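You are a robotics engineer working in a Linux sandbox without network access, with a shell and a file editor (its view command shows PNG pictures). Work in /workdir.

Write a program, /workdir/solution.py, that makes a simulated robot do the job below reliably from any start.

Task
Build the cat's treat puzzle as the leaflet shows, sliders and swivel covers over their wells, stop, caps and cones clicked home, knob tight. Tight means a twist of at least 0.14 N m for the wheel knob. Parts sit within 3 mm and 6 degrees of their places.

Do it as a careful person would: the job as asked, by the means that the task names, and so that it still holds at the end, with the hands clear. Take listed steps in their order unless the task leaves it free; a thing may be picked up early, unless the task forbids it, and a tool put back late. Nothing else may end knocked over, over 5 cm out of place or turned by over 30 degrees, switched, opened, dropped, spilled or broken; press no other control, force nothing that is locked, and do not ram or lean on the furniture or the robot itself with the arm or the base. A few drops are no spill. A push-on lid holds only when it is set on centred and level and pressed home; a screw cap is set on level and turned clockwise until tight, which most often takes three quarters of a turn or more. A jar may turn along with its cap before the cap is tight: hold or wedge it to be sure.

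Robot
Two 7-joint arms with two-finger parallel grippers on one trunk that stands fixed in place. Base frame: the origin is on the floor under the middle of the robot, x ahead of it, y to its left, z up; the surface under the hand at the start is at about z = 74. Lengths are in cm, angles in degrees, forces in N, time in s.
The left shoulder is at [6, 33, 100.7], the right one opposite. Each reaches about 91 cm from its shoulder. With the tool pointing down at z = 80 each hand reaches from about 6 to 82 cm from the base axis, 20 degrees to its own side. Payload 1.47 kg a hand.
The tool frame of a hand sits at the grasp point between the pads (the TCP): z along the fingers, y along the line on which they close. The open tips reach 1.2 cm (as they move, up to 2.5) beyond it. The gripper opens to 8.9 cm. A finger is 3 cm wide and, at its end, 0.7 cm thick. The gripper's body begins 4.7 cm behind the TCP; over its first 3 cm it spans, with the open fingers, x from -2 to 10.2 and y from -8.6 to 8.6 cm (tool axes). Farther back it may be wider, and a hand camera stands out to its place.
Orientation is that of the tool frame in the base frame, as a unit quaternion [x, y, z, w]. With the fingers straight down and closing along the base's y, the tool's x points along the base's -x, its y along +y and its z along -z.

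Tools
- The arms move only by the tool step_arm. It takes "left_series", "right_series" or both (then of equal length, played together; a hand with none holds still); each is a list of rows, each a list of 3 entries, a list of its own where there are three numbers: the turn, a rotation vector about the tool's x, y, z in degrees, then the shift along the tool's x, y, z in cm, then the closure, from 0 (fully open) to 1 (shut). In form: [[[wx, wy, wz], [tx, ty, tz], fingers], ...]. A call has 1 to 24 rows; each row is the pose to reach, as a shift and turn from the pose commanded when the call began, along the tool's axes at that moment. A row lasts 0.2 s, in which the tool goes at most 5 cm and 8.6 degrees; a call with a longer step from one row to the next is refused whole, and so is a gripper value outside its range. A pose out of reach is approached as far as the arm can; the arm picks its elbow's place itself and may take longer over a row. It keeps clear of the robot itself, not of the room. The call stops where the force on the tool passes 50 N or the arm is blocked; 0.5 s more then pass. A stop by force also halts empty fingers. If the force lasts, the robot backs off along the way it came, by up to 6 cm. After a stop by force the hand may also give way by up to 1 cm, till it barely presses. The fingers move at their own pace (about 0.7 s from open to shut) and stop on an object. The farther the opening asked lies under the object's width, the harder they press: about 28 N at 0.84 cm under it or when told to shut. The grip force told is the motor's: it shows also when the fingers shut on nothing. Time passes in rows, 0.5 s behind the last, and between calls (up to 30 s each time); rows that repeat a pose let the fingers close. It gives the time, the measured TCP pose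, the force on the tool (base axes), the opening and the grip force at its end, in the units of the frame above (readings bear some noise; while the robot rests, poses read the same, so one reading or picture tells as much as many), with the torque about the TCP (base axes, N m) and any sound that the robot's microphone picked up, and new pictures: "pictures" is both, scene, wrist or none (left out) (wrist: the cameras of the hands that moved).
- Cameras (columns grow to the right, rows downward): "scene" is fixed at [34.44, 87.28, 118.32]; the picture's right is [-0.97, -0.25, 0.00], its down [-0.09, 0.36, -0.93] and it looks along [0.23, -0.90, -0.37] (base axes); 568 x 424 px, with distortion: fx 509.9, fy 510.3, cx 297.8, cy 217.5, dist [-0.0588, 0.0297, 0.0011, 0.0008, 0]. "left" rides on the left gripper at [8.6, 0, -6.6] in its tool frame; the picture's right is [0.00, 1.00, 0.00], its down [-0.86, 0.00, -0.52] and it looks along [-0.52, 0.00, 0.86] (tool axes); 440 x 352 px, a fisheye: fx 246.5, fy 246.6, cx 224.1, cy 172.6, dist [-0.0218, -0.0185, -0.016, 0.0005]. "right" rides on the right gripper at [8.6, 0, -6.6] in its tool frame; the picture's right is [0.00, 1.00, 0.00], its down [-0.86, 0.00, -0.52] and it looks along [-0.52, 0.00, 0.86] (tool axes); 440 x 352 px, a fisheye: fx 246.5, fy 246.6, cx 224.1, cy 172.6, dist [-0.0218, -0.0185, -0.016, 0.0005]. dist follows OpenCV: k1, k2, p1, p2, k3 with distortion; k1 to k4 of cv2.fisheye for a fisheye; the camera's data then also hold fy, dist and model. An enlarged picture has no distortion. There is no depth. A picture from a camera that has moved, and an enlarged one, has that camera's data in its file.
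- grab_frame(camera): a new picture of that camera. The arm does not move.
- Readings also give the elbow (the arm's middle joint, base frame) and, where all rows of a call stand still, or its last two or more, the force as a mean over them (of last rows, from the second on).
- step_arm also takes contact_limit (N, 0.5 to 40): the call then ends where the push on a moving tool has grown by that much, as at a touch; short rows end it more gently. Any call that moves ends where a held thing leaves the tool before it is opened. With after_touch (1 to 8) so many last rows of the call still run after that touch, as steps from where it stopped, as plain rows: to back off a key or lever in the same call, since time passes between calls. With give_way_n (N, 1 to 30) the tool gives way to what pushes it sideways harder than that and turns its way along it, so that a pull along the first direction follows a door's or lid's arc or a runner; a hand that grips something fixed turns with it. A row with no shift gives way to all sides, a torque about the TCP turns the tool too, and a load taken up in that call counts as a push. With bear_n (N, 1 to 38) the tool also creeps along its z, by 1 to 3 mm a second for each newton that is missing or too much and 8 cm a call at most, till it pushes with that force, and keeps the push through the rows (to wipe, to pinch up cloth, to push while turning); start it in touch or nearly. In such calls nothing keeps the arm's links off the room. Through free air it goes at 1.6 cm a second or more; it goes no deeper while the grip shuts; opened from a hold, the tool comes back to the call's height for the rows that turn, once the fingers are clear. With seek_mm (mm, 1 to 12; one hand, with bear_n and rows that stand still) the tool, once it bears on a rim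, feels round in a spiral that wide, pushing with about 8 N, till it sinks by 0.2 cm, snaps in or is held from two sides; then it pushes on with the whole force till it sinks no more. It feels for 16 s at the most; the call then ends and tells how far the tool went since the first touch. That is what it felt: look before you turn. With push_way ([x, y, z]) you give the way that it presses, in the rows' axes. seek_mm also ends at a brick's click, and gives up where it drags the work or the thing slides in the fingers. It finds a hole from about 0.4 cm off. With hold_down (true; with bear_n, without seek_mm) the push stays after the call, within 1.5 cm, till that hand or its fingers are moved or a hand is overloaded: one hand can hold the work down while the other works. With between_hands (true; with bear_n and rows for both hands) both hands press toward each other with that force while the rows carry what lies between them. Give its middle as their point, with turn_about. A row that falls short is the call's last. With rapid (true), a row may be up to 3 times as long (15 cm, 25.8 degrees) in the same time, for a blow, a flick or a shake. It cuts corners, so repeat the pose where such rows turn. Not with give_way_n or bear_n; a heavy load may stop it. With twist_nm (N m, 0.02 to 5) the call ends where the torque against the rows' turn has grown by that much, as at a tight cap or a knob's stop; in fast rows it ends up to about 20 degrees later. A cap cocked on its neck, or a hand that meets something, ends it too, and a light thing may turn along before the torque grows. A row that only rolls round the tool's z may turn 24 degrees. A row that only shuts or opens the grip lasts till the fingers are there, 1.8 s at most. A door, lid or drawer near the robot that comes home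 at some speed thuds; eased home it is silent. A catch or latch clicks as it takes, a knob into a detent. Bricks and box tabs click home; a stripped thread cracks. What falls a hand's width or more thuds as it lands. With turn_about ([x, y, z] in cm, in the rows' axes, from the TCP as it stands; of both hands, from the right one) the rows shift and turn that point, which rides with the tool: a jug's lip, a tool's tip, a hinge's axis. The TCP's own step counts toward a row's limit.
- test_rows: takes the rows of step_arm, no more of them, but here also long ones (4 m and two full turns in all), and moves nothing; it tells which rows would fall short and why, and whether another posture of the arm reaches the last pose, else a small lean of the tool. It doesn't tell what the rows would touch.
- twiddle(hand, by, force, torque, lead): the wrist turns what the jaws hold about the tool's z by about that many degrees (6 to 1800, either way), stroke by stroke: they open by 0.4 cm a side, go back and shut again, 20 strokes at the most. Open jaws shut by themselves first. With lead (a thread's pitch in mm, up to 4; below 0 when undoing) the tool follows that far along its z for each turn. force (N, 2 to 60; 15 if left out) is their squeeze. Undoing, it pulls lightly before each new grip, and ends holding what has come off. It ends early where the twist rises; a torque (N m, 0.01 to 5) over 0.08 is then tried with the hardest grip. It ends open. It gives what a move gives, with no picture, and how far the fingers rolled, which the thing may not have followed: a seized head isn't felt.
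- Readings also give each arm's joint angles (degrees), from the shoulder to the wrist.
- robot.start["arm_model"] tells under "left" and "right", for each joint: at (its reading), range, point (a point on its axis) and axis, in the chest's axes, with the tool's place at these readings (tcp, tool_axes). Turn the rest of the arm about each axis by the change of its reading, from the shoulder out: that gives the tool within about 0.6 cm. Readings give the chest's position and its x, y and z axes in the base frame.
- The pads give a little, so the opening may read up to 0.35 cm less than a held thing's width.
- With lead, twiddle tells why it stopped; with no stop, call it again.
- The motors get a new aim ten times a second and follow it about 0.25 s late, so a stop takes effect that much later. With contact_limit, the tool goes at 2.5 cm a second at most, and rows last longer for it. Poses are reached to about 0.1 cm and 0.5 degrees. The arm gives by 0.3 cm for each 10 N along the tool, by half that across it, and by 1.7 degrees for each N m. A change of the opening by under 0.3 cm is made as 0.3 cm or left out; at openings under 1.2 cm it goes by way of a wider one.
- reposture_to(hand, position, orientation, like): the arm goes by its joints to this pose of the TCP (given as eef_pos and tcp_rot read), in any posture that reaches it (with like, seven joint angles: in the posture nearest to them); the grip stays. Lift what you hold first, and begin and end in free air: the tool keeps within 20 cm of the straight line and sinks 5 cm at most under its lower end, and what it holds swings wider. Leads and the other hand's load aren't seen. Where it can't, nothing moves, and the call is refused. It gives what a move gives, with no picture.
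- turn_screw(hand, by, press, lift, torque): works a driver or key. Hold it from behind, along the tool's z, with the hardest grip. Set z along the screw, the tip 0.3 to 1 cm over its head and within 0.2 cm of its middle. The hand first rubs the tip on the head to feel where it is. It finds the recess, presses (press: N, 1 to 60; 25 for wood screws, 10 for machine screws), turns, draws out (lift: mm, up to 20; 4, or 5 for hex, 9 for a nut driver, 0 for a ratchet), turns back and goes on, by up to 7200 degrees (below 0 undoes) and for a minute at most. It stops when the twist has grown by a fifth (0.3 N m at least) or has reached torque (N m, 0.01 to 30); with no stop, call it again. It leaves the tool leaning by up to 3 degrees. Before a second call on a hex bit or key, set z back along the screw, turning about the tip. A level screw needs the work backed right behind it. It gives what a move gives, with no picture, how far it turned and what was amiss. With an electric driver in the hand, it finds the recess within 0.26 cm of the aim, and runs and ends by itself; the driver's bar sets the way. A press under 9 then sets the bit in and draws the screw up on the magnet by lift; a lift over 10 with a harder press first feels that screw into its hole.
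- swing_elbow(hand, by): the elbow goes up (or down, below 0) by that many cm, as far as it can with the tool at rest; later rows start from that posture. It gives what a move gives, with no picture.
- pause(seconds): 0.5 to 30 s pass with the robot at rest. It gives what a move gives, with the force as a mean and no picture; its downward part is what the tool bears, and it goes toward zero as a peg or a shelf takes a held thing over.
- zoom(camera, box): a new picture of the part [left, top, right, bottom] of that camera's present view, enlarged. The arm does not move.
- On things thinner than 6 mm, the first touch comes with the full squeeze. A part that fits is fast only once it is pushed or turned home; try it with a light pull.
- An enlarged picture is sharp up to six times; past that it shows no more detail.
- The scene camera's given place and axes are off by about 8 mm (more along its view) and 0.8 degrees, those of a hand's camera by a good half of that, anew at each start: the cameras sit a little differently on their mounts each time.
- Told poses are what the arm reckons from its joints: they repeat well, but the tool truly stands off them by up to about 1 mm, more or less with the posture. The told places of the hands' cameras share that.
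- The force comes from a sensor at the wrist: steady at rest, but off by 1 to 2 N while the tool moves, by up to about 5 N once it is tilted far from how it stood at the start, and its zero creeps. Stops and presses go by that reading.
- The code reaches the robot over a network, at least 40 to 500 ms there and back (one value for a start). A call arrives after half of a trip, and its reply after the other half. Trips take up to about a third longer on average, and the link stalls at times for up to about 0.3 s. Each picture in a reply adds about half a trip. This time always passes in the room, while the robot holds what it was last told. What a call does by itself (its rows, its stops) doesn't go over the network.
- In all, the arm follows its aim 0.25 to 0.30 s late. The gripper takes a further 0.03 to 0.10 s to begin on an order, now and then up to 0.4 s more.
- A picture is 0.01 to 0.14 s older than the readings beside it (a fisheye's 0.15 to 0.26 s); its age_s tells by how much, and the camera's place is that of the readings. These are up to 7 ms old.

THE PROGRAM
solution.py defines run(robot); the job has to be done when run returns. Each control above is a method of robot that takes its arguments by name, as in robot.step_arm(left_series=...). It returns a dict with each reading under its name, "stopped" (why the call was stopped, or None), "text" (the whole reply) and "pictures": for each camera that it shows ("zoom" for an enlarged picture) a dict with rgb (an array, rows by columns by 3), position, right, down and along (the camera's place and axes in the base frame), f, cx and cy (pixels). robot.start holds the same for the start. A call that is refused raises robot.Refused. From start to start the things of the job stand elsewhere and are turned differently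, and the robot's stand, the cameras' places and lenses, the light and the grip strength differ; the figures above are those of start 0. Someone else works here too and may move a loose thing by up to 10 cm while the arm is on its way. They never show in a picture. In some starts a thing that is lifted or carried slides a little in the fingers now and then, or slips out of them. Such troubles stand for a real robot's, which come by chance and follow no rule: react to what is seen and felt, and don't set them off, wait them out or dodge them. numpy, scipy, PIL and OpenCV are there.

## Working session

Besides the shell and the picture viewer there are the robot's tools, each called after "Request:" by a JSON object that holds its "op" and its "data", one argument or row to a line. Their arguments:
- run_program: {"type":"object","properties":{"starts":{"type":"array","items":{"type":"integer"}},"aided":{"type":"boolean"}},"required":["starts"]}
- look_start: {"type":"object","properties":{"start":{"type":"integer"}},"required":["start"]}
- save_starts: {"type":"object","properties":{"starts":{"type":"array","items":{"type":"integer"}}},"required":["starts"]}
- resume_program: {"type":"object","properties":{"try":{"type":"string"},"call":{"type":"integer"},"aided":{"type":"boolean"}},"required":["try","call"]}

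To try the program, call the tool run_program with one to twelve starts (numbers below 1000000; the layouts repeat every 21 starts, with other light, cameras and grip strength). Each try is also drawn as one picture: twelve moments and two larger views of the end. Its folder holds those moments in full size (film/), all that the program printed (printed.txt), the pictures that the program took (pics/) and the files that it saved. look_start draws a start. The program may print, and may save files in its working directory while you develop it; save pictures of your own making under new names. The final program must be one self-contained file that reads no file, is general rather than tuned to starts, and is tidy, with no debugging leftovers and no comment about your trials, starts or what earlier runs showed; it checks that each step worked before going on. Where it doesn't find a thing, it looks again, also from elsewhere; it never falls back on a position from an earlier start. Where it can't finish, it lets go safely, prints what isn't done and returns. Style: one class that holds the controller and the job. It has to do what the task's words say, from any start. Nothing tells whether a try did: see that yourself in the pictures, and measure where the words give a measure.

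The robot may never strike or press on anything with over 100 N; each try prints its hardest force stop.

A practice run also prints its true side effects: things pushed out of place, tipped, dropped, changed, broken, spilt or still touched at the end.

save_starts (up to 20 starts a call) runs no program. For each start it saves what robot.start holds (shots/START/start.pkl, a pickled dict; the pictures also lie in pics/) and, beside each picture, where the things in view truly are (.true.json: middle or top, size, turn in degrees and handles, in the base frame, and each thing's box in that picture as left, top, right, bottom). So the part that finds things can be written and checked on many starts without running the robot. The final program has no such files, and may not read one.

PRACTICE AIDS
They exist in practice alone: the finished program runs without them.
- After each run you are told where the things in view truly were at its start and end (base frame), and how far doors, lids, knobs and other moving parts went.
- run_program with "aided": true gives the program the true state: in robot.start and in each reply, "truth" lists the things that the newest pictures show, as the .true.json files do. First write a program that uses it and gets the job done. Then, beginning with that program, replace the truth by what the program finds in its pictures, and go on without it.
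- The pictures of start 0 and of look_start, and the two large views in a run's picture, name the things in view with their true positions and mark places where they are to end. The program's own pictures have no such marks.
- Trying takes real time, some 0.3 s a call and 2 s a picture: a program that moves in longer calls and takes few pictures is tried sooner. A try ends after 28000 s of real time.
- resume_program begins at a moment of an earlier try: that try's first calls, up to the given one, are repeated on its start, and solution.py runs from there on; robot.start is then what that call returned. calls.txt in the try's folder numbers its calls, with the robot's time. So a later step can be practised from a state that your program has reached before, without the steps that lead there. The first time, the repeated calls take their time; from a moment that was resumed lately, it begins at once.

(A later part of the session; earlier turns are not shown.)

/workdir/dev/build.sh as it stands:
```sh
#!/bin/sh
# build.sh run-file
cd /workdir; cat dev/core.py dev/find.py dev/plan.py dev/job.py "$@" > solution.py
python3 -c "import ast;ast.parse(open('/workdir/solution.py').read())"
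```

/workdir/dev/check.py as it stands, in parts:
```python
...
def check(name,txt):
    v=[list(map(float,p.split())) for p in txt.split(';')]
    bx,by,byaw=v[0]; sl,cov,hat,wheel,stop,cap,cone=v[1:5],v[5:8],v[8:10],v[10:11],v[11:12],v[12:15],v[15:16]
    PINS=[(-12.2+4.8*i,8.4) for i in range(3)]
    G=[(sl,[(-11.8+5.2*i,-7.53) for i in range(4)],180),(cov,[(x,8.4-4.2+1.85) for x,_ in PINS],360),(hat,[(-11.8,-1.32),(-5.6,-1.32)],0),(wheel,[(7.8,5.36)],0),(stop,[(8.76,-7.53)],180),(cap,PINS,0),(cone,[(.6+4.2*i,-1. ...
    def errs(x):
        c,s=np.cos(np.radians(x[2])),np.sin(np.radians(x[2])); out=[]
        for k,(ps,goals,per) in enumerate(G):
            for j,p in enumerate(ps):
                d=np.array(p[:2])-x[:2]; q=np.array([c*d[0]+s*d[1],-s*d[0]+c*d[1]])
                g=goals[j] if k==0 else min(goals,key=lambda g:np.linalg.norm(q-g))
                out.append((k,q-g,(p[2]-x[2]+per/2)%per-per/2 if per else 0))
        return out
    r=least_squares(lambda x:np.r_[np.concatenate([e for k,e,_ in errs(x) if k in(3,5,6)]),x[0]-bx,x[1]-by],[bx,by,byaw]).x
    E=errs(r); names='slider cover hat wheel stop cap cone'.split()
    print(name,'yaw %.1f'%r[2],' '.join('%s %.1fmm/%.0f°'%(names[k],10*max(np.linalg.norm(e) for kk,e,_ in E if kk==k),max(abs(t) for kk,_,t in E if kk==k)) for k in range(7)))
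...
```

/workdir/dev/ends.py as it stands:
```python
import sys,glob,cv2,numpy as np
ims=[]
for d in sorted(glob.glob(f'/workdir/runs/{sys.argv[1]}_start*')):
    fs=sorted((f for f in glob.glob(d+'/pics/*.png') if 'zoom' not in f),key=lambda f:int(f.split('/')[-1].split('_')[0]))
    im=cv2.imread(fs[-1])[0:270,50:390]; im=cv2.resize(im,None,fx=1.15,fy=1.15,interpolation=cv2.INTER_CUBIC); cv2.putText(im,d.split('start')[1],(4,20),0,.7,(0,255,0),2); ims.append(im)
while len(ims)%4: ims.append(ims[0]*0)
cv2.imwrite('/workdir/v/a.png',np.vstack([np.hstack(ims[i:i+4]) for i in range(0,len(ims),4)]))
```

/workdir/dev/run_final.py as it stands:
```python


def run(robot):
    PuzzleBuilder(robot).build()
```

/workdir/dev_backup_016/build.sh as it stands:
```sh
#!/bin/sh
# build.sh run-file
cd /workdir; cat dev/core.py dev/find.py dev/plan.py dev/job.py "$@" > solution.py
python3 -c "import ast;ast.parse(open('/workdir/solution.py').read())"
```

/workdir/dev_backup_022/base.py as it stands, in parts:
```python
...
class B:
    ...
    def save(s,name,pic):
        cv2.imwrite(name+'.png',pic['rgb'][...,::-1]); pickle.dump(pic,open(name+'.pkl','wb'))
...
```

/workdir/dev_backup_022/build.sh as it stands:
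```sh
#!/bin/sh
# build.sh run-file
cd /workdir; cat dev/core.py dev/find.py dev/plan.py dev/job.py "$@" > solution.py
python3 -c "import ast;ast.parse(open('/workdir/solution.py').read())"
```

```bash
cd /workdir; sh dev/build.sh dev/run_final.py; cp solution.py dev/sol_033.py; diff dev/sol_027.py solution.py; python3 -m pyflakes solution.py 2>&1 | head; grep -n -E 'open\(|pickle|truth|import os|time\.' solution.py
```

```text
190a191
> STOP_X = 8.87
260c261
<                   pivot=(0, 4.2 if form == "cover" else 0, 0), bears=11 if period == 0 else 5,
---
>                   slides=form in ("slider", "stop"), pivot=(0, 4.2 if form == "cover" else 0, 0), bears=11 if period == 0 else 5,
286c287
<     make_step("stop", (BAY_X, TRACK_Y), 0, TRACK_HEIGHT, 0.2),
---
>     make_step("stop", (STOP_X, TRACK_Y), 0, TRACK_HEIGHT, 0.2),
1015c1016
<         """Make a long move in legs; an elbow that swings out sideways, toward the room, is brought up again after each."""
---
>         """Make a long move in short legs; an elbow that swings out sideways, toward the room, is brought up again after each."""
1016a1018,1024
> 
>         def arm_bearing(pose):
>             return self.bearing(hand, wrist_of(pose, shoulder))
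> 
>         def is_in_leg(pose):
>             return pose[:3, 2] @ poses[0][:3, 2] > 0.95 and abs(wrap(arm_bearing(pose) - arm_bearing(poses[0]))) < 10
> 
1018c1026
<             leg = list(takewhile(lambda pose: pose[:3, 2] @ poses[0][:3, 2] > 0.95, poses))
---
>             leg = list(takewhile(is_in_leg, poses))
1022,1023c1030,1031
<             sideways = rot("z", self.bearing(hand, wrist_of(self.tool(hand), shoulder)))[:, 1]
<             if abs((self.state[hand + "_elbow"] - shoulder) @ sideways) > 10:
---
>             sideways = rot("z", arm_bearing(self.tool(hand)))[:, 1]
>             if abs((self.state[hand + "_elbow"] - shoulder) @ sideways) > 4:
1354,1355c1362,1363
<         blind = {"slider": np.abs(tools[:, 0, 1]), "stop": np.abs(tools[:, 0, 1]), "cover": (1 - tools[:, 1, 0]) / 2}
<         own = np.array([way.cost for way in ways]) + 0.8 * blind.get(kind.form, 0)
---
>         blind = np.abs(tools[:, 0, 1]) if kind.slides else (kind.form == "cover") * (1 - tools[:, 1, 0]) / 2
>         own = np.array([way.cost for way in ways]) + 0.8 * blind
1385,1387c1393,1395
<         passed = {"slider": [flat(BAY_X, TRACK_Y, 0), step.pose], "knob": [step.pose @ flat(0, 0, 0, turn) for turn in (0, -22, 22)]}
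<         return [[self.board @ pose @ flat(0, 0, 0, turn) for pose in passed.get(step.kind.form, [step.pose])]
<                 for turn in np.arange(0, 360, step.kind.period or 15)]
---
>         passed = [flat(BAY_X, TRACK_Y, 0), step.pose] if step.kind.slides else [step.pose]
>         passed += [step.pose @ flat(0, 0, 0, turn) for turn in (-22, 22) if step.kind.form == "knob"]
>         return [[self.board @ pose @ flat(0, 0, 0, turn) for pose in passed] for turn in np.arange(0, 360, step.kind.period or 15)]
1618c1626
<             on_rail = step.kind.form in ("slider", "stop") and abs(beside) > 1
---
>             on_rail = step.kind.slides and abs(beside) > 1
1632c1640
<         hand, goal, slides = self.held.hand, self.board @ step.pose, step.kind.form == "slider"
---
>         hand, goal, slides = self.held.hand, self.board @ step.pose, step.kind.slides
1643c1651
<             if share == 1 and not stuck:
---
>             if share == 1 and not stuck or self.clicked:
1772c1780
<         plan = self.transfer(part.kind, pose, [ways[part.kind.form == "slider":]], self.room(without=part))
---
>         plan = self.transfer(part.kind, pose, [ways[part.kind.slides:]], self.room(without=part))
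1799a1808
>         """Bring the held part to its place on the board, let go of it and make it fast."""
1802c1811
<         elif step.kind.form == "slider" or not is_in_place(step, inv(self.board) @ self.held_pose()) and step.kind.form == "cover":
---
>         elif step.kind.slides or step.kind.form == "cover" and not is_in_place(step, inv(self.board) @ self.held_pose()):
1804a1814,1815
>         if not self.fitted_part(step).fast:
>             self.press(self.fitted_part(step))
1807c1818
<         """Fit a part and make it fast, then look at it and set it right until it sits as it should."""
---
>         """Fit a part, then look at it and set it right until it sits as it should."""
1811,1812d1821
<             if not self.fitted_part(step).fast:
<                 self.press(self.fitted_part(step))
1819c1828
<             if step.kind.form in ("slider", "cover") or placed and step.kind.form == "knob":
---
>             if step.kind.form in ("slider", "cover") or placed and step.kind.form in ("stop", "knob"):
python3.13: No module named pyflakes
```

Request:
{"op": "run_program", "data": {
  "starts": [83,91,21,23,31,32,64,66,68,69,75,88]
}}

```text
start 83: the program ran to its end; ended at 1358 s after 929 calls; force stops 0; side effects: none; picture: runs/033_start83/film.png
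truly, at the start (base frame, cm): puzzle board middle [54.3, 0.5, 77.0], turned 6.0 degrees; red slider middle [68.8, 17.4, 75.3], turned 96.0 degrees; yellow slider middle [54.8, 30.8, 75.3], turned 149.0 degrees; green slider middle [30.5, 26.8, 75.3], turned -15.0 degrees; blue slider middle [75.1, 33.8, 75.3], turned -176.0 degrees; swivel cover middle [57.3, 19.7, 75.2], turned 176.0 degrees; swivel cover middle [68.1, 28.6, 75.2], turned 14.0 degrees; swivel cover middle [58.8, 50.8, 75.2], turned -44.0 degrees; treat hat middle [74.5, -14.5, 75.4], turned 157.0 degrees; treat hat middle [45.6, -24.3, 75.4], turned -28.0 degrees; treat wheel middle [70.1, -32.1, 75.3], turned 6.0 degrees; track stop middle [50.2, -40.1, 75.3], turned 145.0 degrees; pin cap middle [37.4, 18.1, 74.8], turned -1.0 degrees; pin cap middle [72.8, 42.6, 74.8], turned 11.0 degrees; pin cap middle [83.1, 29.8, 74.8], turned 80.0 degrees; paw cone middle [76.9, -23.3, 75.1], turned 47.0 degrees
truly, at the end (base frame, cm): puzzle board middle [54.2, 0.5, 77.0], turned 6.0 degrees; red slider middle [43.3, -8.1, 77.5], turned -174.0 degrees; yellow slider middle [48.4, -7.6, 77.5], turned -174.0 degrees; green slider middle [53.7, -7.1, 77.5], turned -174.0 degrees; blue slider middle [58.7, -6.5, 77.5], turned -174.0 degrees; swivel cover middle [51.0, 6.2, 77.4], turned 6.0 degrees; swivel cover middle [46.3, 5.8, 77.4], turned 6.0 degrees; swivel cover middle [41.5, 5.3, 77.4], turned 7.0 degrees; treat hat middle [48.8, -1.3, 77.6], turned -121.0 degrees; treat hat middle [42.7, -2.0, 77.6], turned -4.0 degrees; treat wheel middle [61.4, 6.7, 77.5], turned 40.0 degrees; track stop middle [63.8, -6.0, 77.5], turned -174.0 degrees; pin cap middle [41.2, 7.6, 77.8], turned -22.0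 degrees; pin cap middle [50.8, 8.6, 77.8], turned -13.0 degrees; pin cap middle [46.0, 8.1, 77.8], turned 25.0 degrees; paw cone middle [59.2, -0.8, 78.2], turned 24.0 degrees
The puzzle is built.

start 91: the program ran to its end; ended at 1765 s after 1043 calls; force stops 0; side effects: none; picture: runs/033_start91/film.png
truly, at the start (base frame, cm): puzzle board middle [72.5, -5.9, 77.0], turned -91.0 degrees; red slider middle [51.8, 4.3, 75.3], turned -131.0 degrees; yellow slider middle [55.0, 12.9, 75.3], turned -160.0 degrees; green slider middle [88.1, 25.8, 75.3], turned 83.0 degrees; blue slider middle [58.0, 22.3, 75.3], turned 157.0 degrees; swivel cover middle [72.5, 33.8, 75.2], turned -46.0 degrees; swivel cover middle [50.8, 36.3, 75.2], turned -155.0 degrees; swivel cover middle [68.4, 16.9, 75.2], turned -100.0 degrees; treat hat middle [59.6, -28.3, 75.4], turned -146.0 degrees; treat hat middle [56.2, -19.8, 75.4], turned -1.0 degrees; treat wheel middle [84.6, -35.9, 75.3], turned -172.0 degrees; track stop middle [75.2, -30.6, 75.3], turned -122.0 degrees; pin cap middle [78.8, 17.4, 74.8], turned -148.0 degrees; pin cap middle [77.7, 22.6, 74.8], turned 6.0 degrees; pin cap middle [46.0, 18.9, 74.8], turned -5.0 degrees; paw cone middle [50.8, -14.3, 75.1], turned 10.0 degrees
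truly, at the end (base frame, cm): puzzle board middle [72.3, -6.0, 77.0], turned -92.0 degrees; red slider middle [65.1, 6.1, 77.5], turned -92.0 degrees; yellow slider middle [65.0, 0.9, 77.5], turned -92.0 degrees; green slider middle [64.8, -4.3, 77.5], turned 90.0 degrees; blue slider middle [64.7, -9.6, 77.5], turned 88.0 degrees; swivel cover middle [78.6, 1.3, 77.4], turned -92.0 degrees; swivel cover middle [78.5, -3.5, 77.4], turned -92.0 degrees; swivel cover middle [78.8, 6.1, 77.4], turned -92.0 degrees; treat hat middle [71.2, -0.3, 77.6], turned -91.0 degrees; treat hat middle [71.4, 5.9, 77.6], turned 26.0 degrees; treat wheel middle [77.4, -13.9, 77.5], turned -155.0 degrees; track stop middle [64.5, -14.6, 77.5], turned -91.0 degrees; pin cap middle [80.8, -3.6, 77.8], turned -78.0 degrees; pin cap middle [80.9, 1.2, 77.8], turned 50.0 degrees; pin cap middle [81.1, 6.0, 77.8], turned -95.0 degrees; paw cone middle [70.4, -10.7, 78.2], turned -28.0 degrees
The puzzle is built.

start 21: the program ran to its end; ended at 1438 s after 994 calls; force stops 0; side effects: none; picture: runs/033_start21/film.png
truly, at the start (base frame, cm): puzzle board middle [46.0, -0.3, 77.0], turned 7.0 degrees; red slider middle [44.6, 27.1, 75.3], turned 121.0 degrees; yellow slider middle [68.1, 13.8, 75.3], turned 50.0 degrees; green slider middle [59.8, 25.3, 75.3], turned 105.0 degrees; blue slider middle [71.7, 0.0, 75.3], turned -160.0 degrees; swivel cover middle [38.7, 16.6, 75.2], turned -90.0 degrees; swivel cover middle [68.9, 38.6, 75.2], turned 172.0 degrees; swivel cover middle [74.9, 19.2, 75.2], turned -4.0 degrees; treat hat middle [70.5, -32.7, 75.4], turned -1.0 degrees; treat hat middle [43.5, -20.1, 75.4], turned 62.0 degrees; treat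 wheel middle [49.3, -30.9, 75.3], turned -91.0 degrees; track stop middle [67.3, -13.0, 75.3], turned -87.0 degrees; pin cap middle [67.4, 30.8, 74.8], turned -109.0 degrees; pin cap middle [83.2, 28.8, 74.8], turned -100.0 degrees; pin cap middle [73.6, 31.3, 74.8], turned 25.0 degrees; paw cone middle [30.7, -29.5, 75.1], turned 46.0 degrees
truly, at the end (base frame, cm): puzzle board middle [44.9, 0.1, 77.0], turned 6.0 degrees; red slider middle [34.1, -8.7, 77.5], turned -174.0 degrees; yellow slider middle [39.2, -8.1, 77.5], turned 7.0 degrees; green slider middle [44.4, -7.5, 77.5], turned -174.0 degrees; blue slider middle [49.6, -6.9, 77.5], turned -174.0 degrees; swivel cover middle [36.9, 5.3, 77.4], turned 7.0 degrees; swivel cover middle [41.7, 5.8, 77.4], turned 6.0 degrees; swivel cover middle [32.1, 4.8, 77.4], turned 6.0 degrees; treat hat middle [39.5, -1.7, 77.6], turned 30.0 degrees; treat hat middle [33.4, -2.5, 77.6], turned 69.0 degrees; treat wheel middle [52.1, 6.4, 77.5], turned -57.0 degrees; track stop middle [54.5, -6.4, 77.5], turned -173.0 degrees; pin cap middle [36.6, 7.6, 77.8], turned -149.0 degrees; pin cap middle [31.8, 7.1, 77.8], turned 127.0 degrees; pin cap middle [41.4, 8.2, 77.8], turned -14.0 degrees; paw cone middle [49.8, -1.2, 78.2], turned -53.0 degrees
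Trouble with the blue slider: the blue slider sticks.
The puzzle is built.

start 23: the program ran to its end; ended at 1439 s after 948 calls; force stops 0; side effects: none; picture: runs/033_start23/film.png
truly, at the start (base frame, cm): puzzle board middle [59.0, 0.8, 77.0], turned -5.0 degrees; red slider middle [55.7, 24.4, 75.3], turned -155.0 degrees; yellow slider middle [70.7, 20.6, 75.3], turned -27.0 degrees; green slider middle [81.3, 34.9, 75.3], turned -164.0 degrees; blue slider middle [38.6, 10.4, 75.3], turned -141.0 degrees; swivel cover middle [75.1, 48.7, 75.2], turned 9.0 degrees; swivel cover middle [63.9, 40.0, 75.2], turned 13.0 degrees; swivel cover middle [68.4, 30.2, 75.2], turned -154.0 degrees; treat hat middle [79.4, -33.8, 75.4], turned -156.0 degrees; treat hat middle [76.1, -22.2, 75.4], turned 68.0 degrees; treat wheel middle [63.7, -26.4, 75.3], turned -179.0 degrees; track stop middle [47.8, -24.6, 75.3], turned -115.0 degrees; pin cap middle [31.9, 34.1, 74.8], turned 77.0 degrees; pin cap middle [46.7, 23.6, 74.8], turned 148.0 degrees; pin cap middle [54.7, 30.8, 74.8], turned 151.0 degrees; paw cone middle [49.5, -19.0, 75.1], turned 2.0 degrees
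truly, at the end (base frame, cm): puzzle board middle [58.8, 0.7, 77.0], turned -4.0 degrees; red slider middle [46.5, -5.8, 77.5], turned 175.0 degrees; yellow slider middle [51.6, -6.2, 77.5], turned -5.0 degrees; green slider middle [56.8, -6.6, 77.5], turned 175.0 degrees; blue slider middle [62.0, -7.0, 77.5], turned 176.0 degrees; swivel cover middle [47.1, 7.7, 77.4], turned -3.0 degrees; swivel cover middle [56.7, 7.0, 77.4], turned -3.0 degrees; swivel cover middle [51.9, 7.3, 77.4], turned -4.0 degrees; treat hat middle [46.9, 0.4, 77.6], turned -134.0 degrees; treat hat middle [53.1, -0.1, 77.6], turned 109.0 degrees; treat wheel middle [66.9, 5.6, 77.5], turned -166.0 degrees; track stop middle [67.0, -7.4, 77.5], turned 176.0 degrees; pin cap middle [56.8, 9.3, 77.8], turned -51.0 degrees; pin cap middle [47.2, 10.0, 77.8], turned 129.0 degrees; pin cap middle [52.0, 9.7, 77.8], turned 128.0 degrees; paw cone middle [59.2, -1.1, 78.2], turned -67.0 degrees
Trouble with the blue slider: the right arm was stopped in row 4 (right hand): the held thing left the tool; the commanded pose is now the measured one.
The puzzle is built.

start 31: the program ran to its end; ended at 1577 s after 1004 calls; force stops 0; side effects: none; picture: runs/033_start31/film.png
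truly, at the start (base frame, cm): puzzle board middle [71.6, 3.7, 77.0], turned -90.0 degrees; red slider middle [77.7, 35.1, 75.3], turned -25.0 degrees; yellow slider middle [51.3, 29.5, 75.3], turned 20.0 degrees; green slider middle [58.9, 27.6, 75.3], turned -100.0 degrees; blue slider middle [69.9, 50.1, 75.3], turned 48.0 degrees; swivel cover middle [53.8, 8.0, 75.2], turned 10.0 degrees; swivel cover middle [71.8, 24.7, 75.2], turned -42.0 degrees; swivel cover middle [85.7, 33.2, 75.2], turned 6.0 degrees; treat hat middle [58.5, -42.4, 75.4], turned -38.0 degrees; treat hat middle [77.1, -17.9, 75.4], turned 32.0 degrees; treat wheel middle [66.3, -27.8, 75.3], turned 127.0 degrees; track stop middle [46.2, 0.7, 75.3], turned -50.0 degrees; pin cap middle [63.7, 44.8, 74.8], turned 148.0 degrees; pin cap middle [80.8, 23.3, 74.8], turned 179.0 degrees; pin cap middle [47.9, 10.5, 74.8], turned -79.0 degrees; paw cone middle [88.4, -26.3, 75.1], turned -157.0 degrees
truly, at the end (base frame, cm): puzzle board middle [71.3, 3.6, 77.0], turned -91.0 degrees; red slider middle [64.0, 15.4, 77.5], turned -91.0 degrees; yellow slider middle [63.9, 10.4, 77.5], turned -91.0 degrees; green slider middle [63.9, 5.1, 77.5], turned -91.0 degrees; blue slider middle [63.8, 0.0, 77.5], turned -91.0 degrees; swivel cover middle [77.5, 15.8, 77.4], turned -91.0 degrees; swivel cover middle [77.4, 6.2, 77.4], turned -91.0 degrees; swivel cover middle [77.5, 11.0, 77.4], turned -91.0 degrees; treat hat middle [70.2, 15.6, 77.6], turned 82.0 degrees; treat hat middle [70.0, 9.2, 77.6], turned 48.0 degrees; treat wheel middle [76.6, -4.2, 77.5], turned 78.0 degrees; track stop middle [63.7, -5.1, 77.5], turned -91.0 degrees; pin cap middle [79.7, 6.1, 77.8], turned -172.0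 degrees; pin cap middle [79.8, 10.9, 77.8], turned -174.0 degrees; pin cap middle [79.9, 15.7, 77.8], turned -144.0 degrees; paw cone middle [69.5, 3.1, 78.2], turned -30.0 degrees
The puzzle is built.

start 32: the program ran to its end; ended at 1589 s after 1023 calls; force stops 0; side effects: none; picture: runs/033_start32/film.png
truly, at the start (base frame, cm): puzzle board middle [69.3, -3.6, 77.0], turned -89.0 degrees; red slider middle [64.3, 18.2, 75.3], turned 170.0 degrees; yellow slider middle [52.2, 35.3, 75.3], turned -90.0 degrees; green slider middle [79.1, 39.5, 75.3], turned -6.0 degrees; blue slider middle [75.7, 26.2, 75.3], turned 164.0 degrees; swivel cover middle [70.7, 35.1, 75.2], turned 95.0 degrees; swivel cover middle [52.7, 19.0, 75.2], turned 164.0 degrees; swivel cover middle [68.8, 49.2, 75.2], turned 154.0 degrees; treat hat middle [48.1, 8.6, 75.4], turned -171.0 degrees; treat hat middle [60.8, -34.8, 75.4], turned -46.0 degrees; treat wheel middle [76.6, -42.6, 75.3], turned -13.0 degrees; track stop middle [58.9, -41.8, 75.3], turned -177.0 degrees; pin cap middle [40.5, 23.1, 74.8], turned -96.0 degrees; pin cap middle [58.7, 22.7, 74.8], turned -117.0 degrees; pin cap middle [72.9, 16.4, 74.8], turned -62.0 degrees; paw cone middle [53.3, -8.5, 75.1], turned -158.0 degrees
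truly, at the end (base frame, cm): puzzle board middle [69.2, -3.7, 77.0], turned -89.0 degrees; red slider middle [61.5, 8.0, 77.5], turned 91.0 degrees; yellow slider middle [61.7, 2.8, 77.5], turned -89.0 degrees; green slider middle [61.8, -2.5, 77.5], turned -89.0 degrees; blue slider middle [61.8, -7.7, 77.5], turned 91.0 degrees; swivel cover middle [75.3, -0.9, 77.4], turned -89.0 degrees; swivel cover middle [75.1, 8.7, 77.4], turned -89.0 degrees; swivel cover middle [75.2, 3.9, 77.4], turned -89.0 degrees; treat hat middle [67.8, 8.1, 77.6], turned -168.0 degrees; treat hat middle [67.9, 2.0, 77.6], turned -44.0 degrees; treat wheel middle [74.8, -11.3, 77.5], turned 5.0 degrees; track stop middle [61.9, -12.6, 77.5], turned -89.0 degrees; pin cap middle [77.4, 8.7, 77.8], turned -3.0 degrees; pin cap middle [77.6, -0.9, 77.8], turned -85.0 degrees; pin cap middle [77.5, 3.9, 77.8], turned -107.0 degrees; paw cone middle [67.5, -8.5, 78.2], turned -86.0 degrees
Trouble with the cover: the left arm was stopped in row 1 (left hand): the held thing left the tool; the commanded pose is now the measured one.
Trouble with the cover: the cover is not where it was.
The puzzle is built.

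start 64: the program ran to its end; ended at 1612 s after 1049 calls; force stops 0; side effects: none; picture: runs/033_start64/film.png
truly, at the start (base frame, cm): puzzle board middle [55.1, 5.1, 77.0], turned 7.0 degrees; red slider middle [65.0, 24.4, 75.3], turned -153.0 degrees; yellow slider middle [58.0, 29.7, 75.3], turned -74.0 degrees; green slider middle [74.2, 26.4, 75.3], turned 36.0 degrees; blue slider middle [77.7, 34.2, 75.3], turned 111.0 degrees; swivel cover middle [50.1, 45.7, 75.2], turned 36.0 degrees; swivel cover middle [37.7, 28.5, 75.2], turned -67.0 degrees; swivel cover middle [71.8, 41.8, 75.2], turned -84.0 degrees; treat hat middle [41.8, -12.1, 75.4], turned 7.0 degrees; treat hat middle [50.3, -24.1, 75.4], turned 175.0 degrees; treat wheel middle [82.6, -25.2, 75.3], turned -128.0 degrees; track stop middle [48.2, -39.2, 75.3], turned 150.0 degrees; pin cap middle [76.0, 12.5, 74.8], turned 67.0 degrees; pin cap middle [50.4, 29.6, 74.8], turned 81.0 degrees; pin cap middle [69.3, 32.7, 74.8], turned 138.0 degrees; paw cone middle [71.2, -16.9, 75.1], turned 47.0 degrees
truly, at the end (base frame, cm): puzzle board middle [55.1, 5.0, 77.0], turned 7.0 degrees; red slider middle [44.4, -3.8, 77.5], turned -173.0 degrees; yellow slider middle [49.5, -3.1, 77.5], turned -173.0 degrees; green slider middle [54.8, -2.6, 77.5], turned 6.0 degrees; blue slider middle [59.8, -1.9, 77.5], turned -173.0 degrees; swivel cover middle [51.9, 10.7, 77.4], turned 7.0 degrees; swivel cover middle [42.3, 9.6, 77.4], turned 7.0 degrees; swivel cover middle [47.1, 10.1, 77.4], turned 7.0 degrees; treat hat middle [49.8, 3.1, 77.6], turned 17.0 degrees; treat hat middle [43.5, 2.4, 77.6], turned -161.0 degrees; treat wheel middle [62.2,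 11.3, 77.5], turned -93.0 degrees; track stop middle [64.8, -1.4, 77.5], turned -173.0 degrees; pin cap middle [46.8, 12.5, 77.8], turned -91.0 degrees; pin cap middle [42.0, 11.9, 77.8], turned 58.0 degrees; pin cap middle [51.6, 13.1, 77.8], turned 116.0 degrees; paw cone middle [60.1, 3.8, 78.2], turned -77.0 degrees
Trouble with the yellow slider: the yellow slider is not where it was.
Trouble with the blue slider: the left arm was stopped in row 6 (left hand): the held thing left the tool; the commanded pose is now the measured one.
Trouble with the stop: the right arm was stopped in row 5 (right hand): the held thing left the tool; the commanded pose is now the measured one.
Trouble with the cone: the right arm was stopped in row 8 (right hand): the held thing left the tool; the commanded pose is now the measured one.
The puzzle is built.

start 66: the program ran to its end; ended at 1627 s after 1019 calls; force stops 0; side effects: none; picture: runs/033_start66/film.png
truly, at the start (base frame, cm): puzzle board middle [47.8, -5.4, 77.0], turned 5.0 degrees; red slider middle [71.5, -4.9, 75.3], turned -14.0 degrees; yellow slider middle [56.1, 34.3, 75.3], turned 33.0 degrees; green slider middle [84.4, 23.8, 75.3], turned 104.0 degrees; blue slider middle [44.0, 19.6, 75.3], turned -19.0 degrees; swivel cover middle [69.6, 10.7, 75.2], turned 159.0 degrees; swivel cover middle [66.4, 37.0, 75.2], turned -160.0 degrees; swivel cover middle [61.8, 22.3, 75.2], turned -74.0 degrees; treat hat middle [87.8, -31.1, 75.4], turned 13.0 degrees; treat hat middle [58.1, -40.0, 75.4], turned 163.0 degrees; treat wheel middle [42.7, -42.7, 75.3], turned -65.0 degrees; track stop middle [72.7, -35.5, 75.3], turned -104.0 degrees; pin cap middle [70.3, 28.0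, 74.8], turned -140.0 degrees; pin cap middle [62.1, 16.0, 74.8], turned -105.0 degrees; pin cap middle [69.3, 19.4, 74.8], turned 169.0 degrees; paw cone middle [71.8, -21.3, 75.1], turned -148.0 degrees
truly, at the end (base frame, cm): puzzle board middle [47.7, -5.4, 77.0], turned 5.0 degrees; red slider middle [36.7, -14.0, 77.5], turned 5.0 degrees; yellow slider middle [41.9, -13.4, 77.5], turned 5.0 degrees; green slider middle [47.1, -12.9, 77.5], turned 5.0 degrees; blue slider middle [52.3, -12.5, 77.5], turned 6.0 degrees; swivel cover middle [39.8, -0.1, 77.4], turned 6.0 degrees; swivel cover middle [44.6, 0.4, 77.4], turned 5.0 degrees; swivel cover middle [35.0, -0.4, 77.4], turned 7.0 degrees; treat hat middle [36.1, -7.7, 77.6], turned -86.0 degrees; treat hat middle [42.3, -7.1, 77.6], turned -149.0 degrees; treat wheel middle [55.0, 0.8, 77.5], turned -13.0 degrees; track stop middle [57.2, -12.0, 77.5], turned -175.0 degrees; pin cap middle [34.8, 1.8, 77.8], turned -179.0 degrees; pin cap middle [39.6, 2.3, 77.8], turned -130.0 degrees; pin cap middle [44.3, 2.7, 77.8], turned 142.0 degrees; paw cone middle [52.7, -6.7, 78.2], turned 28.0 degrees
Trouble with the red slider: the fingers did not close on the red slider.
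Trouble with the red slider: the red slider is not where it was.
The puzzle is built.

start 68: the program ran to its end; ended at 1611 s after 1008 calls; force stops 0; side effects: none; picture: runs/033_start68/film.png
truly, at the start (base frame, cm): puzzle board middle [57.8, 5.4, 77.0], turned 87.0 degrees; red slider middle [61.2, 31.4, 75.3], turned 100.0 degrees; yellow slider middle [60.5, 38.5, 75.3], turned 99.0 degrees; green slider middle [87.1, 32.3, 75.3], turned -155.0 degrees; blue slider middle [73.4, 2.9, 75.3], turned -51.0 degrees; swivel cover middle [54.2, 48.5, 75.2], turned -118.0 degrees; swivel cover middle [46.0, 43.2, 75.2], turned -168.0 degrees; swivel cover middle [77.9, 40.6, 75.2], turned 68.0 degrees; treat hat middle [37.9, -1.6, 75.4], turned 55.0 degrees; treat hat middle [38.8, -12.9, 75.4], turned 86.0 degrees; treat wheel middle [76.9, -37.6, 75.3], turned 44.0 degrees; track stop middle [73.3, -15.1, 75.3], turned -71.0 degrees; pin cap middle [50.1, 33.4, 74.8], turned 67.0 degrees; pin cap middle [67.4, 30.7, 74.8], turned -147.0 degrees; pin cap middle [51.5, 28.2, 74.8], turned 35.0 degrees; paw cone middle [66.7, -38.0, 75.1], turned 76.0 degrees
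truly, at the end (base frame, cm): puzzle board middle [57.8, 5.5, 77.0], turned 87.0 degrees; red slider middle [64.7, -6.7, 77.5], turned 88.0 degrees; yellow slider middle [64.9, -1.5, 77.5], turned 88.0 degrees; green slider middle [65.1, 3.7, 77.5], turned -93.0 degrees; blue slider middle [65.4, 8.9, 77.5], turned -93.0 degrees; swivel cover middle [51.6, 3.1, 77.4], turned 86.0 degrees; swivel cover middle [51.2, -6.5, 77.4], turned 87.0 degrees; swivel cover middle [51.4, -1.7, 77.4], turned 88.0 degrees; treat hat middle [58.8, -0.2, 77.6], turned 70.0 degrees; treat hat middle [58.6, -6.4, 77.6], turned 113.0 degrees; treat wheel middle [52.8, 13.5, 77.5], turned 84.0 degrees; track stop middle [65.7, 14.0, 77.5], turned -92.0 degrees; pin cap middle [49.0, -1.6, 77.8], turned 40.0 degrees; pin cap middle [49.3, 3.2, 77.8], turned -178.0 degrees; pin cap middle [48.8, -6.3, 77.8], turned -11.0 degrees; paw cone middle [60.0, 14.4, 78.2], turned -12.0 degrees
The puzzle is built.

start 69: the program ran to its end; ended at 1614 s after 1016 calls; force stops 0; side effects: none; picture: runs/033_start69/film.png
truly, at the start (base frame, cm): puzzle board middle [66.0, 4.5, 77.0], turned -90.0 degrees; red slider middle [69.2, 34.2, 75.3], turned 124.0 degrees; yellow slider middle [75.0, 25.6, 75.3], turned 24.0 degrees; green slider middle [46.2, 16.1, 75.3], turned -66.0 degrees; blue slider middle [46.2, 39.8, 75.3], turned -105.0 degrees; swivel cover middle [36.9, 27.5, 75.2], turned 103.0 degrees; swivel cover middle [92.0, 30.8, 75.2], turned -119.0 degrees; swivel cover middle [37.9, 13.6, 75.2], turned -24.0 degrees; treat hat middle [45.4, 4.2, 75.4], turned -4.0 degrees; treat hat middle [50.2, -24.5, 75.4], turned 147.0 degrees; treat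 wheel middle [58.9, -24.9, 75.3], turned 179.0 degrees; track stop middle [36.0, -9.7, 75.3], turned 77.0 degrees; pin cap middle [64.5, 47.1, 74.8], turned -126.0 degrees; pin cap middle [67.5, 28.5, 74.8], turned 75.0 degrees; pin cap middle [73.2, 50.6, 74.8], turned 24.0 degrees; paw cone middle [70.9, -15.6, 75.1], turned 62.0 degrees
truly, at the end (base frame, cm): puzzle board middle [65.9, 4.5, 77.0], turned -91.0 degrees; red slider middle [58.6, 16.3, 77.5], turned 89.0 degrees; yellow slider middle [58.5, 11.2, 77.5], turned -91.0 degrees; green slider middle [58.5, 5.8, 77.5], turned -91.0 degrees; blue slider middle [58.4, 0.7, 77.5], turned 89.0 degrees; swivel cover middle [72.1, 16.6, 77.4], turned -91.0 degrees; swivel cover middle [72.0, 7.0, 77.4], turned -91.0 degrees; swivel cover middle [72.0, 11.8, 77.4], turned -90.0 degrees; treat hat middle [64.7, 10.0, 77.6], turned 9.0 degrees; treat hat middle [64.6, 16.3, 77.6], turned -168.0 degrees; treat wheel middle [71.2, -3.3, 77.5], turned -131.0 degrees; track stop middle [58.3, -4.3, 77.5], turned 90.0 degrees; pin cap middle [74.4, 16.6, 77.8], turned -154.0 degrees; pin cap middle [74.4, 11.8, 77.8], turned 61.0 degrees; pin cap middle [74.3, 7.0, 77.8], turned -6.0 degrees; paw cone middle [64.0, -0.3, 78.2], turned 2.0 degrees
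Trouble with the red slider: the fingers did not close on the red slider.
Trouble with the red slider: the red slider is not where it was.
Trouble with the cover: the cover has met its pin and tipped in the fingers.
Trouble with the cover: the cover has met its pin and tipped in the fingers.
Trouble with the cone: the cone is not where it was.
The puzzle is built.

start 75: the program ran to its end; ended at 1453 s after 978 calls; force stops 0; side effects: none; picture: runs/033_start75/film.png
truly, at the start (base frame, cm): puzzle board middle [64.7, -3.5, 77.0], turned -90.0 degrees; red slider middle [75.0, 32.6, 75.3], turned -78.0 degrees; yellow slider middle [52.9, 23.6, 75.3], turned 20.0 degrees; green slider middle [66.6, 39.5, 75.3], turned -61.0 degrees; blue slider middle [60.0, 26.6, 75.3], turned 69.0 degrees; swivel cover middle [37.8, 17.4, 75.2], turned 138.0 degrees; swivel cover middle [50.4, 37.8, 75.2], turned -175.0 degrees; swivel cover middle [58.4, 16.7, 75.2], turned 88.0 degrees; treat hat middle [71.6, -26.2, 75.4], turned -55.0 degrees; treat hat middle [40.9, -13.3, 75.4], turned -63.0 degrees; treat wheel middle [80.2, -45.9, 75.3], turned -137.0 degrees; track stop middle [43.9, -3.8, 75.3], turned -4.0 degrees; pin cap middle [65.1, 20.5, 74.8], turned 3.0 degrees; pin cap middle [44.9, 31.9, 74.8], turned -54.0 degrees; pin cap middle [49.4, 0.4, 74.8], turned -26.0 degrees; paw cone middle [32.3, -12.7, 75.1], turned -71.0 degrees
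truly, at the end (base frame, cm): puzzle board middle [64.6, -3.5, 77.0], turned -90.0 degrees; red slider middle [57.1, 8.2, 77.5], turned -90.0 degrees; yellow slider middle [57.1, 2.9, 77.5], turned -89.0 degrees; green slider middle [57.1, -2.2, 77.5], turned -90.0 degrees; blue slider middle [57.2, -7.4, 77.5], turned -89.0 degrees; swivel cover middle [70.6, 8.7, 77.4], turned -90.0 degrees; swivel cover middle [70.7, 3.9, 77.4], turned -90.0 degrees; swivel cover middle [70.7, -0.9, 77.4], turned -90.0 degrees; treat hat middle [63.3, 8.4, 77.6], turned -38.0 degrees; treat hat middle [63.3, 2.1, 77.6], turned -64.0 degrees; treat wheel middle [70.1, -11.3, 77.5], turned -78.0 degrees; track stop middle [57.2, -12.4, 77.5], turned -90.0 degrees; pin cap middle [73.0, -0.8, 77.8], turned -18.0 degrees; pin cap middle [73.0, 8.8, 77.8], turned -27.0 degrees; pin cap middle [73.0, 4.0, 77.8], turned -10.0 degrees; paw cone middle [62.9, -8.3, 78.2], turned 47.0 degrees
Trouble with the cap: the fingers did not close on the cap.
Trouble with the cap: the cap is not where it was.
The puzzle is built.

start 88: the program ran to its end; ended at 1598 s after 1024 calls; force stops 0; side effects: none; picture: runs/033_start88/film.png
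truly, at the start (base frame, cm): puzzle board middle [55.6, -8.0, 77.0], turned 175.0 degrees; red slider middle [35.4, 20.7, 75.3], turned 123.0 degrees; yellow slider middle [72.4, 25.9, 75.3], turned 46.0 degrees; green slider middle [49.8, 24.5, 75.3], turned -12.0 degrees; blue slider middle [44.9, 14.6, 75.3], turned 57.0 degrees; swivel cover middle [57.8, 28.3, 75.2], turned -92.0 degrees; swivel cover middle [47.7, 38.1, 75.2], turned 66.0 degrees; swivel cover middle [68.8, 15.7, 75.2], turned -20.0 degrees; treat hat middle [34.4, -23.8, 75.4], turned 89.0 degrees; treat hat middle [80.5, -33.0, 75.4], turned 119.0 degrees; treat wheel middle [65.9, -40.1, 75.3], turned -95.0 degrees; track stop middle [31.6, -35.1, 75.3], turned 98.0 degrees; pin cap middle [38.4, 28.0, 74.8], turned 6.0 degrees; pin cap middle [74.7, 14.3, 74.8], turned 66.0 degrees; pin cap middle [60.1, 35.5, 74.8], turned 16.0 degrees; paw cone middle [80.4, -44.7, 75.1], turned -139.0 degrees
truly, at the end (base frame, cm): puzzle board middle [55.6, -7.9, 77.0], turned 175.0 degrees; red slider middle [68.1, -1.5, 77.5], turned -5.0 degrees; yellow slider middle [62.9, -1.0, 77.5], turned -5.0 degrees; green slider middle [57.6, -0.6, 77.5], turned -5.0 degrees; blue slider middle [52.4, -0.1, 77.5], turned -5.0 degrees; swivel cover middle [62.5, -14.6, 77.4], turned 175.0 degrees; swivel cover middle [57.7, -14.2, 77.4], turned 174.0 degrees; swivel cover middle [67.2, -15.1, 77.4], turned 175.0 degrees; treat hat middle [61.3, -7.1, 77.6], turned 99.0 degrees; treat hat middle [67.4, -7.6, 77.6], turned 145.0 degrees; treat wheel middle [47.3, -12.5, 77.5], turned -69.0 degrees; track stop middle [47.4, 0.3, 77.5], turned -5.0 degrees; pin cap middle [62.2, -16.9, 77.8], turned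 92.0 degrees; pin cap middle [57.4, -16.5, 77.8], turned -15.0 degrees; pin cap middle [67.0, -17.4, 77.8], turned 41.0 degrees; paw cone middle [51.0, -5.7, 78.2], turned -79.0 degrees
Trouble with the blue slider: the fingers did not close on the blue slider.
Trouble with the blue slider: the blue slider is not where it was.
Trouble with the cone: the left arm does not get there.
The puzzle is built.
```

```bash
cd /workdir; cat > dev/end033.txt <<'E'
83:54.2 0.5 6;43.3 -8.1 -174;48.4 -7.6 -174;53.7 -7.1 -174;58.7 -6.5 -174;51.0 6.2 6;46.3 5.8 6;41.5 5.3 7;48.8 -1.3 0;42.7 -2.0 0;61.4 6.7 0;63.8 -6.0 -174;41.2 7.6 0;50.8 8.6 0;46.0 8.1 0;59.2 -0.8 0
91:72.3 -6.0 -92;65.1 6.1 -92;65.0 0.9 -92;64.8 -4.3 90;64.7 -9.6 88;78.6 1.3 -92;78.5 -3.5 -92;78.8 6.1 -92;71.2 -0.3 0;71.4 5.9 0;77.4 -13.9 0;64.5 -14.6 -91;80.8 -3.6 0;80.9 1.2 0;81.1 6.0 0;70.4 -10.7 0
21:44.9 0.1 6;34.1 -8.7 -174;39.2 -8.1 7;44.4 -7.5 -174;49.6 -6.9 -174;36.9 5.3 7;41.7 5.8 6;32.1 4.8 6;39.5 -1.7 0;33.4 -2.5 0;52.1 6.4 0;54.5 -6.4 -173;36.6 7.6 0;31.8 7.1 0;41.4 8.2 0;49.8 -1.2 0
23:58.8 0.7 -4;46.5 -5.8 175;51.6 -6.2 -5;56.8 -6.6 175;62.0 -7.0 176;47.1 7.7 -3;56.7 7.0 -3;51.9 7.3 -4;46.9 0.4 0;53.1 -0.1 0;66.9 5.6 0;67.0 -7.4 176;56.8 9.3 0;47.2 10.0 0;52.0 9.7 0;59.2 -1.1 0
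31:71.3 3.6 -91;64.0 15.4 -91;63.9 10.4 -91;63.9 5.1 -91;63.8 0.0 -91;77.5 15.8 -91;77.4 6.2 -91;77.5 11.0 -91;70.2 15.6 0;70.0 9.2 0;76.6 -4.2 0;63.7 -5.1 -91;79.7 6.1 0;79.8 10.9 0;79.9 15.7 0;69.5 3.1 0
32:69.2 -3.7 -89;61.5 8.0 91;61.7 2.8 -89;61.8 -2.5 -89;61.8 -7.7 91;75.3 -0.9 -89;75.1 8.7 -89;75.2 3.9 -89;67.8 8.1 0;67.9 2.0 0;74.8 -11.3 0;61.9 -12.6 -89;77.4 8.7 0;77.6 -0.9 0;77.5 3.9 0;67.5 -8.5 0
64:55.1 5.0 7;44.4 -3.8 -173;49.5 -3.1 -173;54.8 -2.6 6;59.8 -1.9 -173;51.9 10.7 7;42.3 9.6 7;47.1 10.1 7;49.8 3.1 0;43.5 2.4 0;62.2 11.3 0;64.8 -1.4 -173;46.8 12.5 0;42.0 11.9 0;51.6 13.1 0;60.1 3.8 0
66:47.7 -5.4 5;36.7 -14.0 5;41.9 -13.4 5;47.1 -12.9 5;52.3 -12.5 6;39.8 -0.1 6;44.6 0.4 5;35.0 -0.4 7;36.1 -7.7 0;42.3 -7.1 0;55.0 0.8 0;57.2 -12.0 -175;34.8 1.8 0;39.6 2.3 0;44.3 2.7 0;52.7 -6.7 0
68:57.8 5.5 87;64.7 -6.7 88;64.9 -1.5 88;65.1 3.7 -93;65.4 8.9 -93;51.6 3.1 86;51.2 -6.5 87;51.4 -1.7 88;58.8 -0.2 0;58.6 -6.4 0;52.8 13.5 0;65.7 14.0 -92;49.0 -1.6 0;49.3 3.2 0;48.8 -6.3 0;60.0 14.4 0
69:65.9 4.5 -91;58.6 16.3 89;58.5 11.2 -91;58.5 5.8 -91;58.4 0.7 89;72.1 16.6 -91;72.0 7.0 -91;72.0 11.8 -90;64.7 10.0 0;64.6 16.3 0;71.2 -3.3 0;58.3 -4.3 90;74.4 16.6 0;74.4 11.8 0;74.3 7.0 0;64.0 -0.3 0
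75:64.6 -3.5 -90;57.1 8.2 -90;57.1 2.9 -89;57.1 -2.2 -90;57.2 -7.4 -89;70.6 8.7 -90;70.7 3.9 -90;70.7 -0.9 -90;63.3 8.4 0;63.3 2.1 0;70.1 -11.3 0;57.2 -12.4 -90;73.0 -0.8 0;73.0 8.8 0;73.0 4.0 0;62.9 -8.3 0
88:55.6 -7.9 175;68.1 -1.5 -5;62.9 -1.0 -5;57.6 -0.6 -5;52.4 -0.1 -5;62.5 -14.6 175;57.7 -14.2 174;67.2 -15.1 175;61.3 -7.1 0;67.4 -7.6 0;47.3 -12.5 0;47.4 0.3 -5;62.2 -16.9 0;57.4 -16.5 0;67.0 -17.4 0;51.0 -5.7 0
E
sed -i 's/(stop,\[(8.76/(stop,[(8.87/' dev/check.py; python3 dev/check.py dev/end033.txt; python3 dev/ends.py 033; cmp solution.py dev/sol_033.py && cmp solution.py runs/033_start88/solution.py && echo "solution.py is the tested file"
```

```text
83 yaw 6.0 slider 1.2mm/0° cover 0.8mm/1° hat 0.8mm/0° wheel 0.4mm/0° stop 0.5mm/0° cap 0.4mm/0° cone 0.2mm/0°
91 yaw -91.7 slider 0.7mm/2° cover 0.9mm/0° hat 0.6mm/0° wheel 0.4mm/0° stop 0.3mm/1° cap 0.3mm/0° cone 0.5mm/0°
21 yaw 6.4 slider 0.9mm/1° cover 0.8mm/1° hat 1.2mm/0° wheel 1.0mm/0° stop 0.6mm/1° cap 0.4mm/0° cone 0.8mm/0°
23 yaw -4.1 slider 1.2mm/1° cover 1.0mm/1° hat 1.2mm/0° wheel 0.6mm/0° stop 0.8mm/0° cap 0.4mm/0° cone 0.4mm/0°
31 yaw -90.8 slider 1.5mm/0° cover 0.6mm/0° hat 1.6mm/0° wheel 0.5mm/0° stop 0.5mm/0° cap 0.5mm/0° cone 0.4mm/0°
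32 yaw -88.8 slider 1.4mm/0° cover 0.7mm/0° hat 1.3mm/0° wheel 0.6mm/0° stop 0.9mm/0° cap 0.1mm/0° cone 0.2mm/0°
64 yaw 6.8 slider 1.7mm/1° cover 0.8mm/0° hat 1.0mm/0° wheel 0.4mm/0° stop 0.3mm/0° cap 0.6mm/0° cone 0.1mm/0°
66 yaw 5.6 slider 1.0mm/1° cover 1.4mm/1° hat 1.4mm/0° wheel 0.6mm/0° stop 1.2mm/1° cap 0.6mm/0° cone 0.0mm/0°
68 yaw 87.4 slider 1.4mm/1° cover 0.6mm/1° hat 0.5mm/0° wheel 0.2mm/0° stop 0.2mm/1° cap 0.7mm/0° cone 0.3mm/0°
69 yaw -90.6 slider 2.1mm/0° cover 0.5mm/1° hat 1.3mm/0° wheel 0.6mm/0° stop 0.2mm/1° cap 0.4mm/0° cone 0.3mm/0°
75 yaw -89.5 slider 1.5mm/1° cover 0.8mm/0° hat 1.2mm/0° wheel 0.6mm/0° stop 0.2mm/0° cap 0.5mm/0° cone 0.2mm/0°
88 yaw 174.8 slider 1.1mm/0° cover 0.9mm/1° hat 0.9mm/0° wheel 0.4mm/0° stop 1.2mm/0° cap 0.4mm/0° cone 0.5mm/0°
solution.py is the tested file
```

View /workdir/v/a.png

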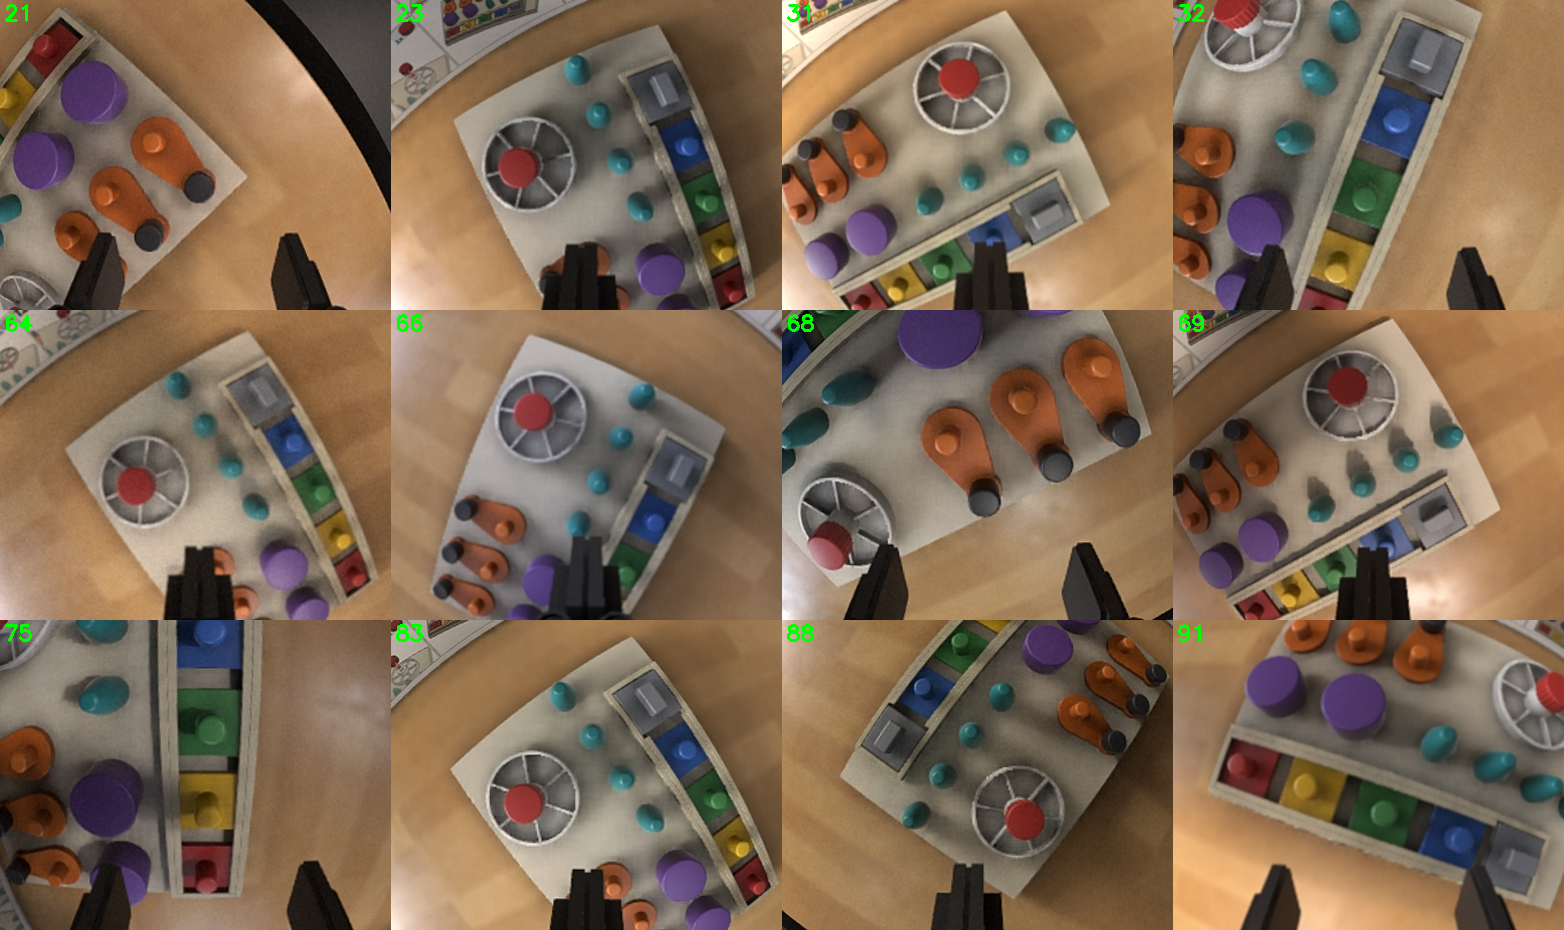

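```bash
cd /workdir; python3 - <<'E'
from PIL import Image, ImageDraw
import glob
rs=sorted(glob.glob('runs/033_start*'))
W=Image.new('RGB',(4*440,3*330))
for k,r in enumerate(rs):
    im=Image.open(sorted(glob.glob(r+'/film/*.png'))[-1]).convert('RGB').crop((160,60,500,315)).resize((440,330),Image.LANCZOS)
    ImageDraw.Draw(im).text((4,4),r.split('start')[1],fill='yellow'); W.paste(im,((k%4)*440,(k//4)*330))
W.save('v/b.png')
E
```

```text
(no output)
```

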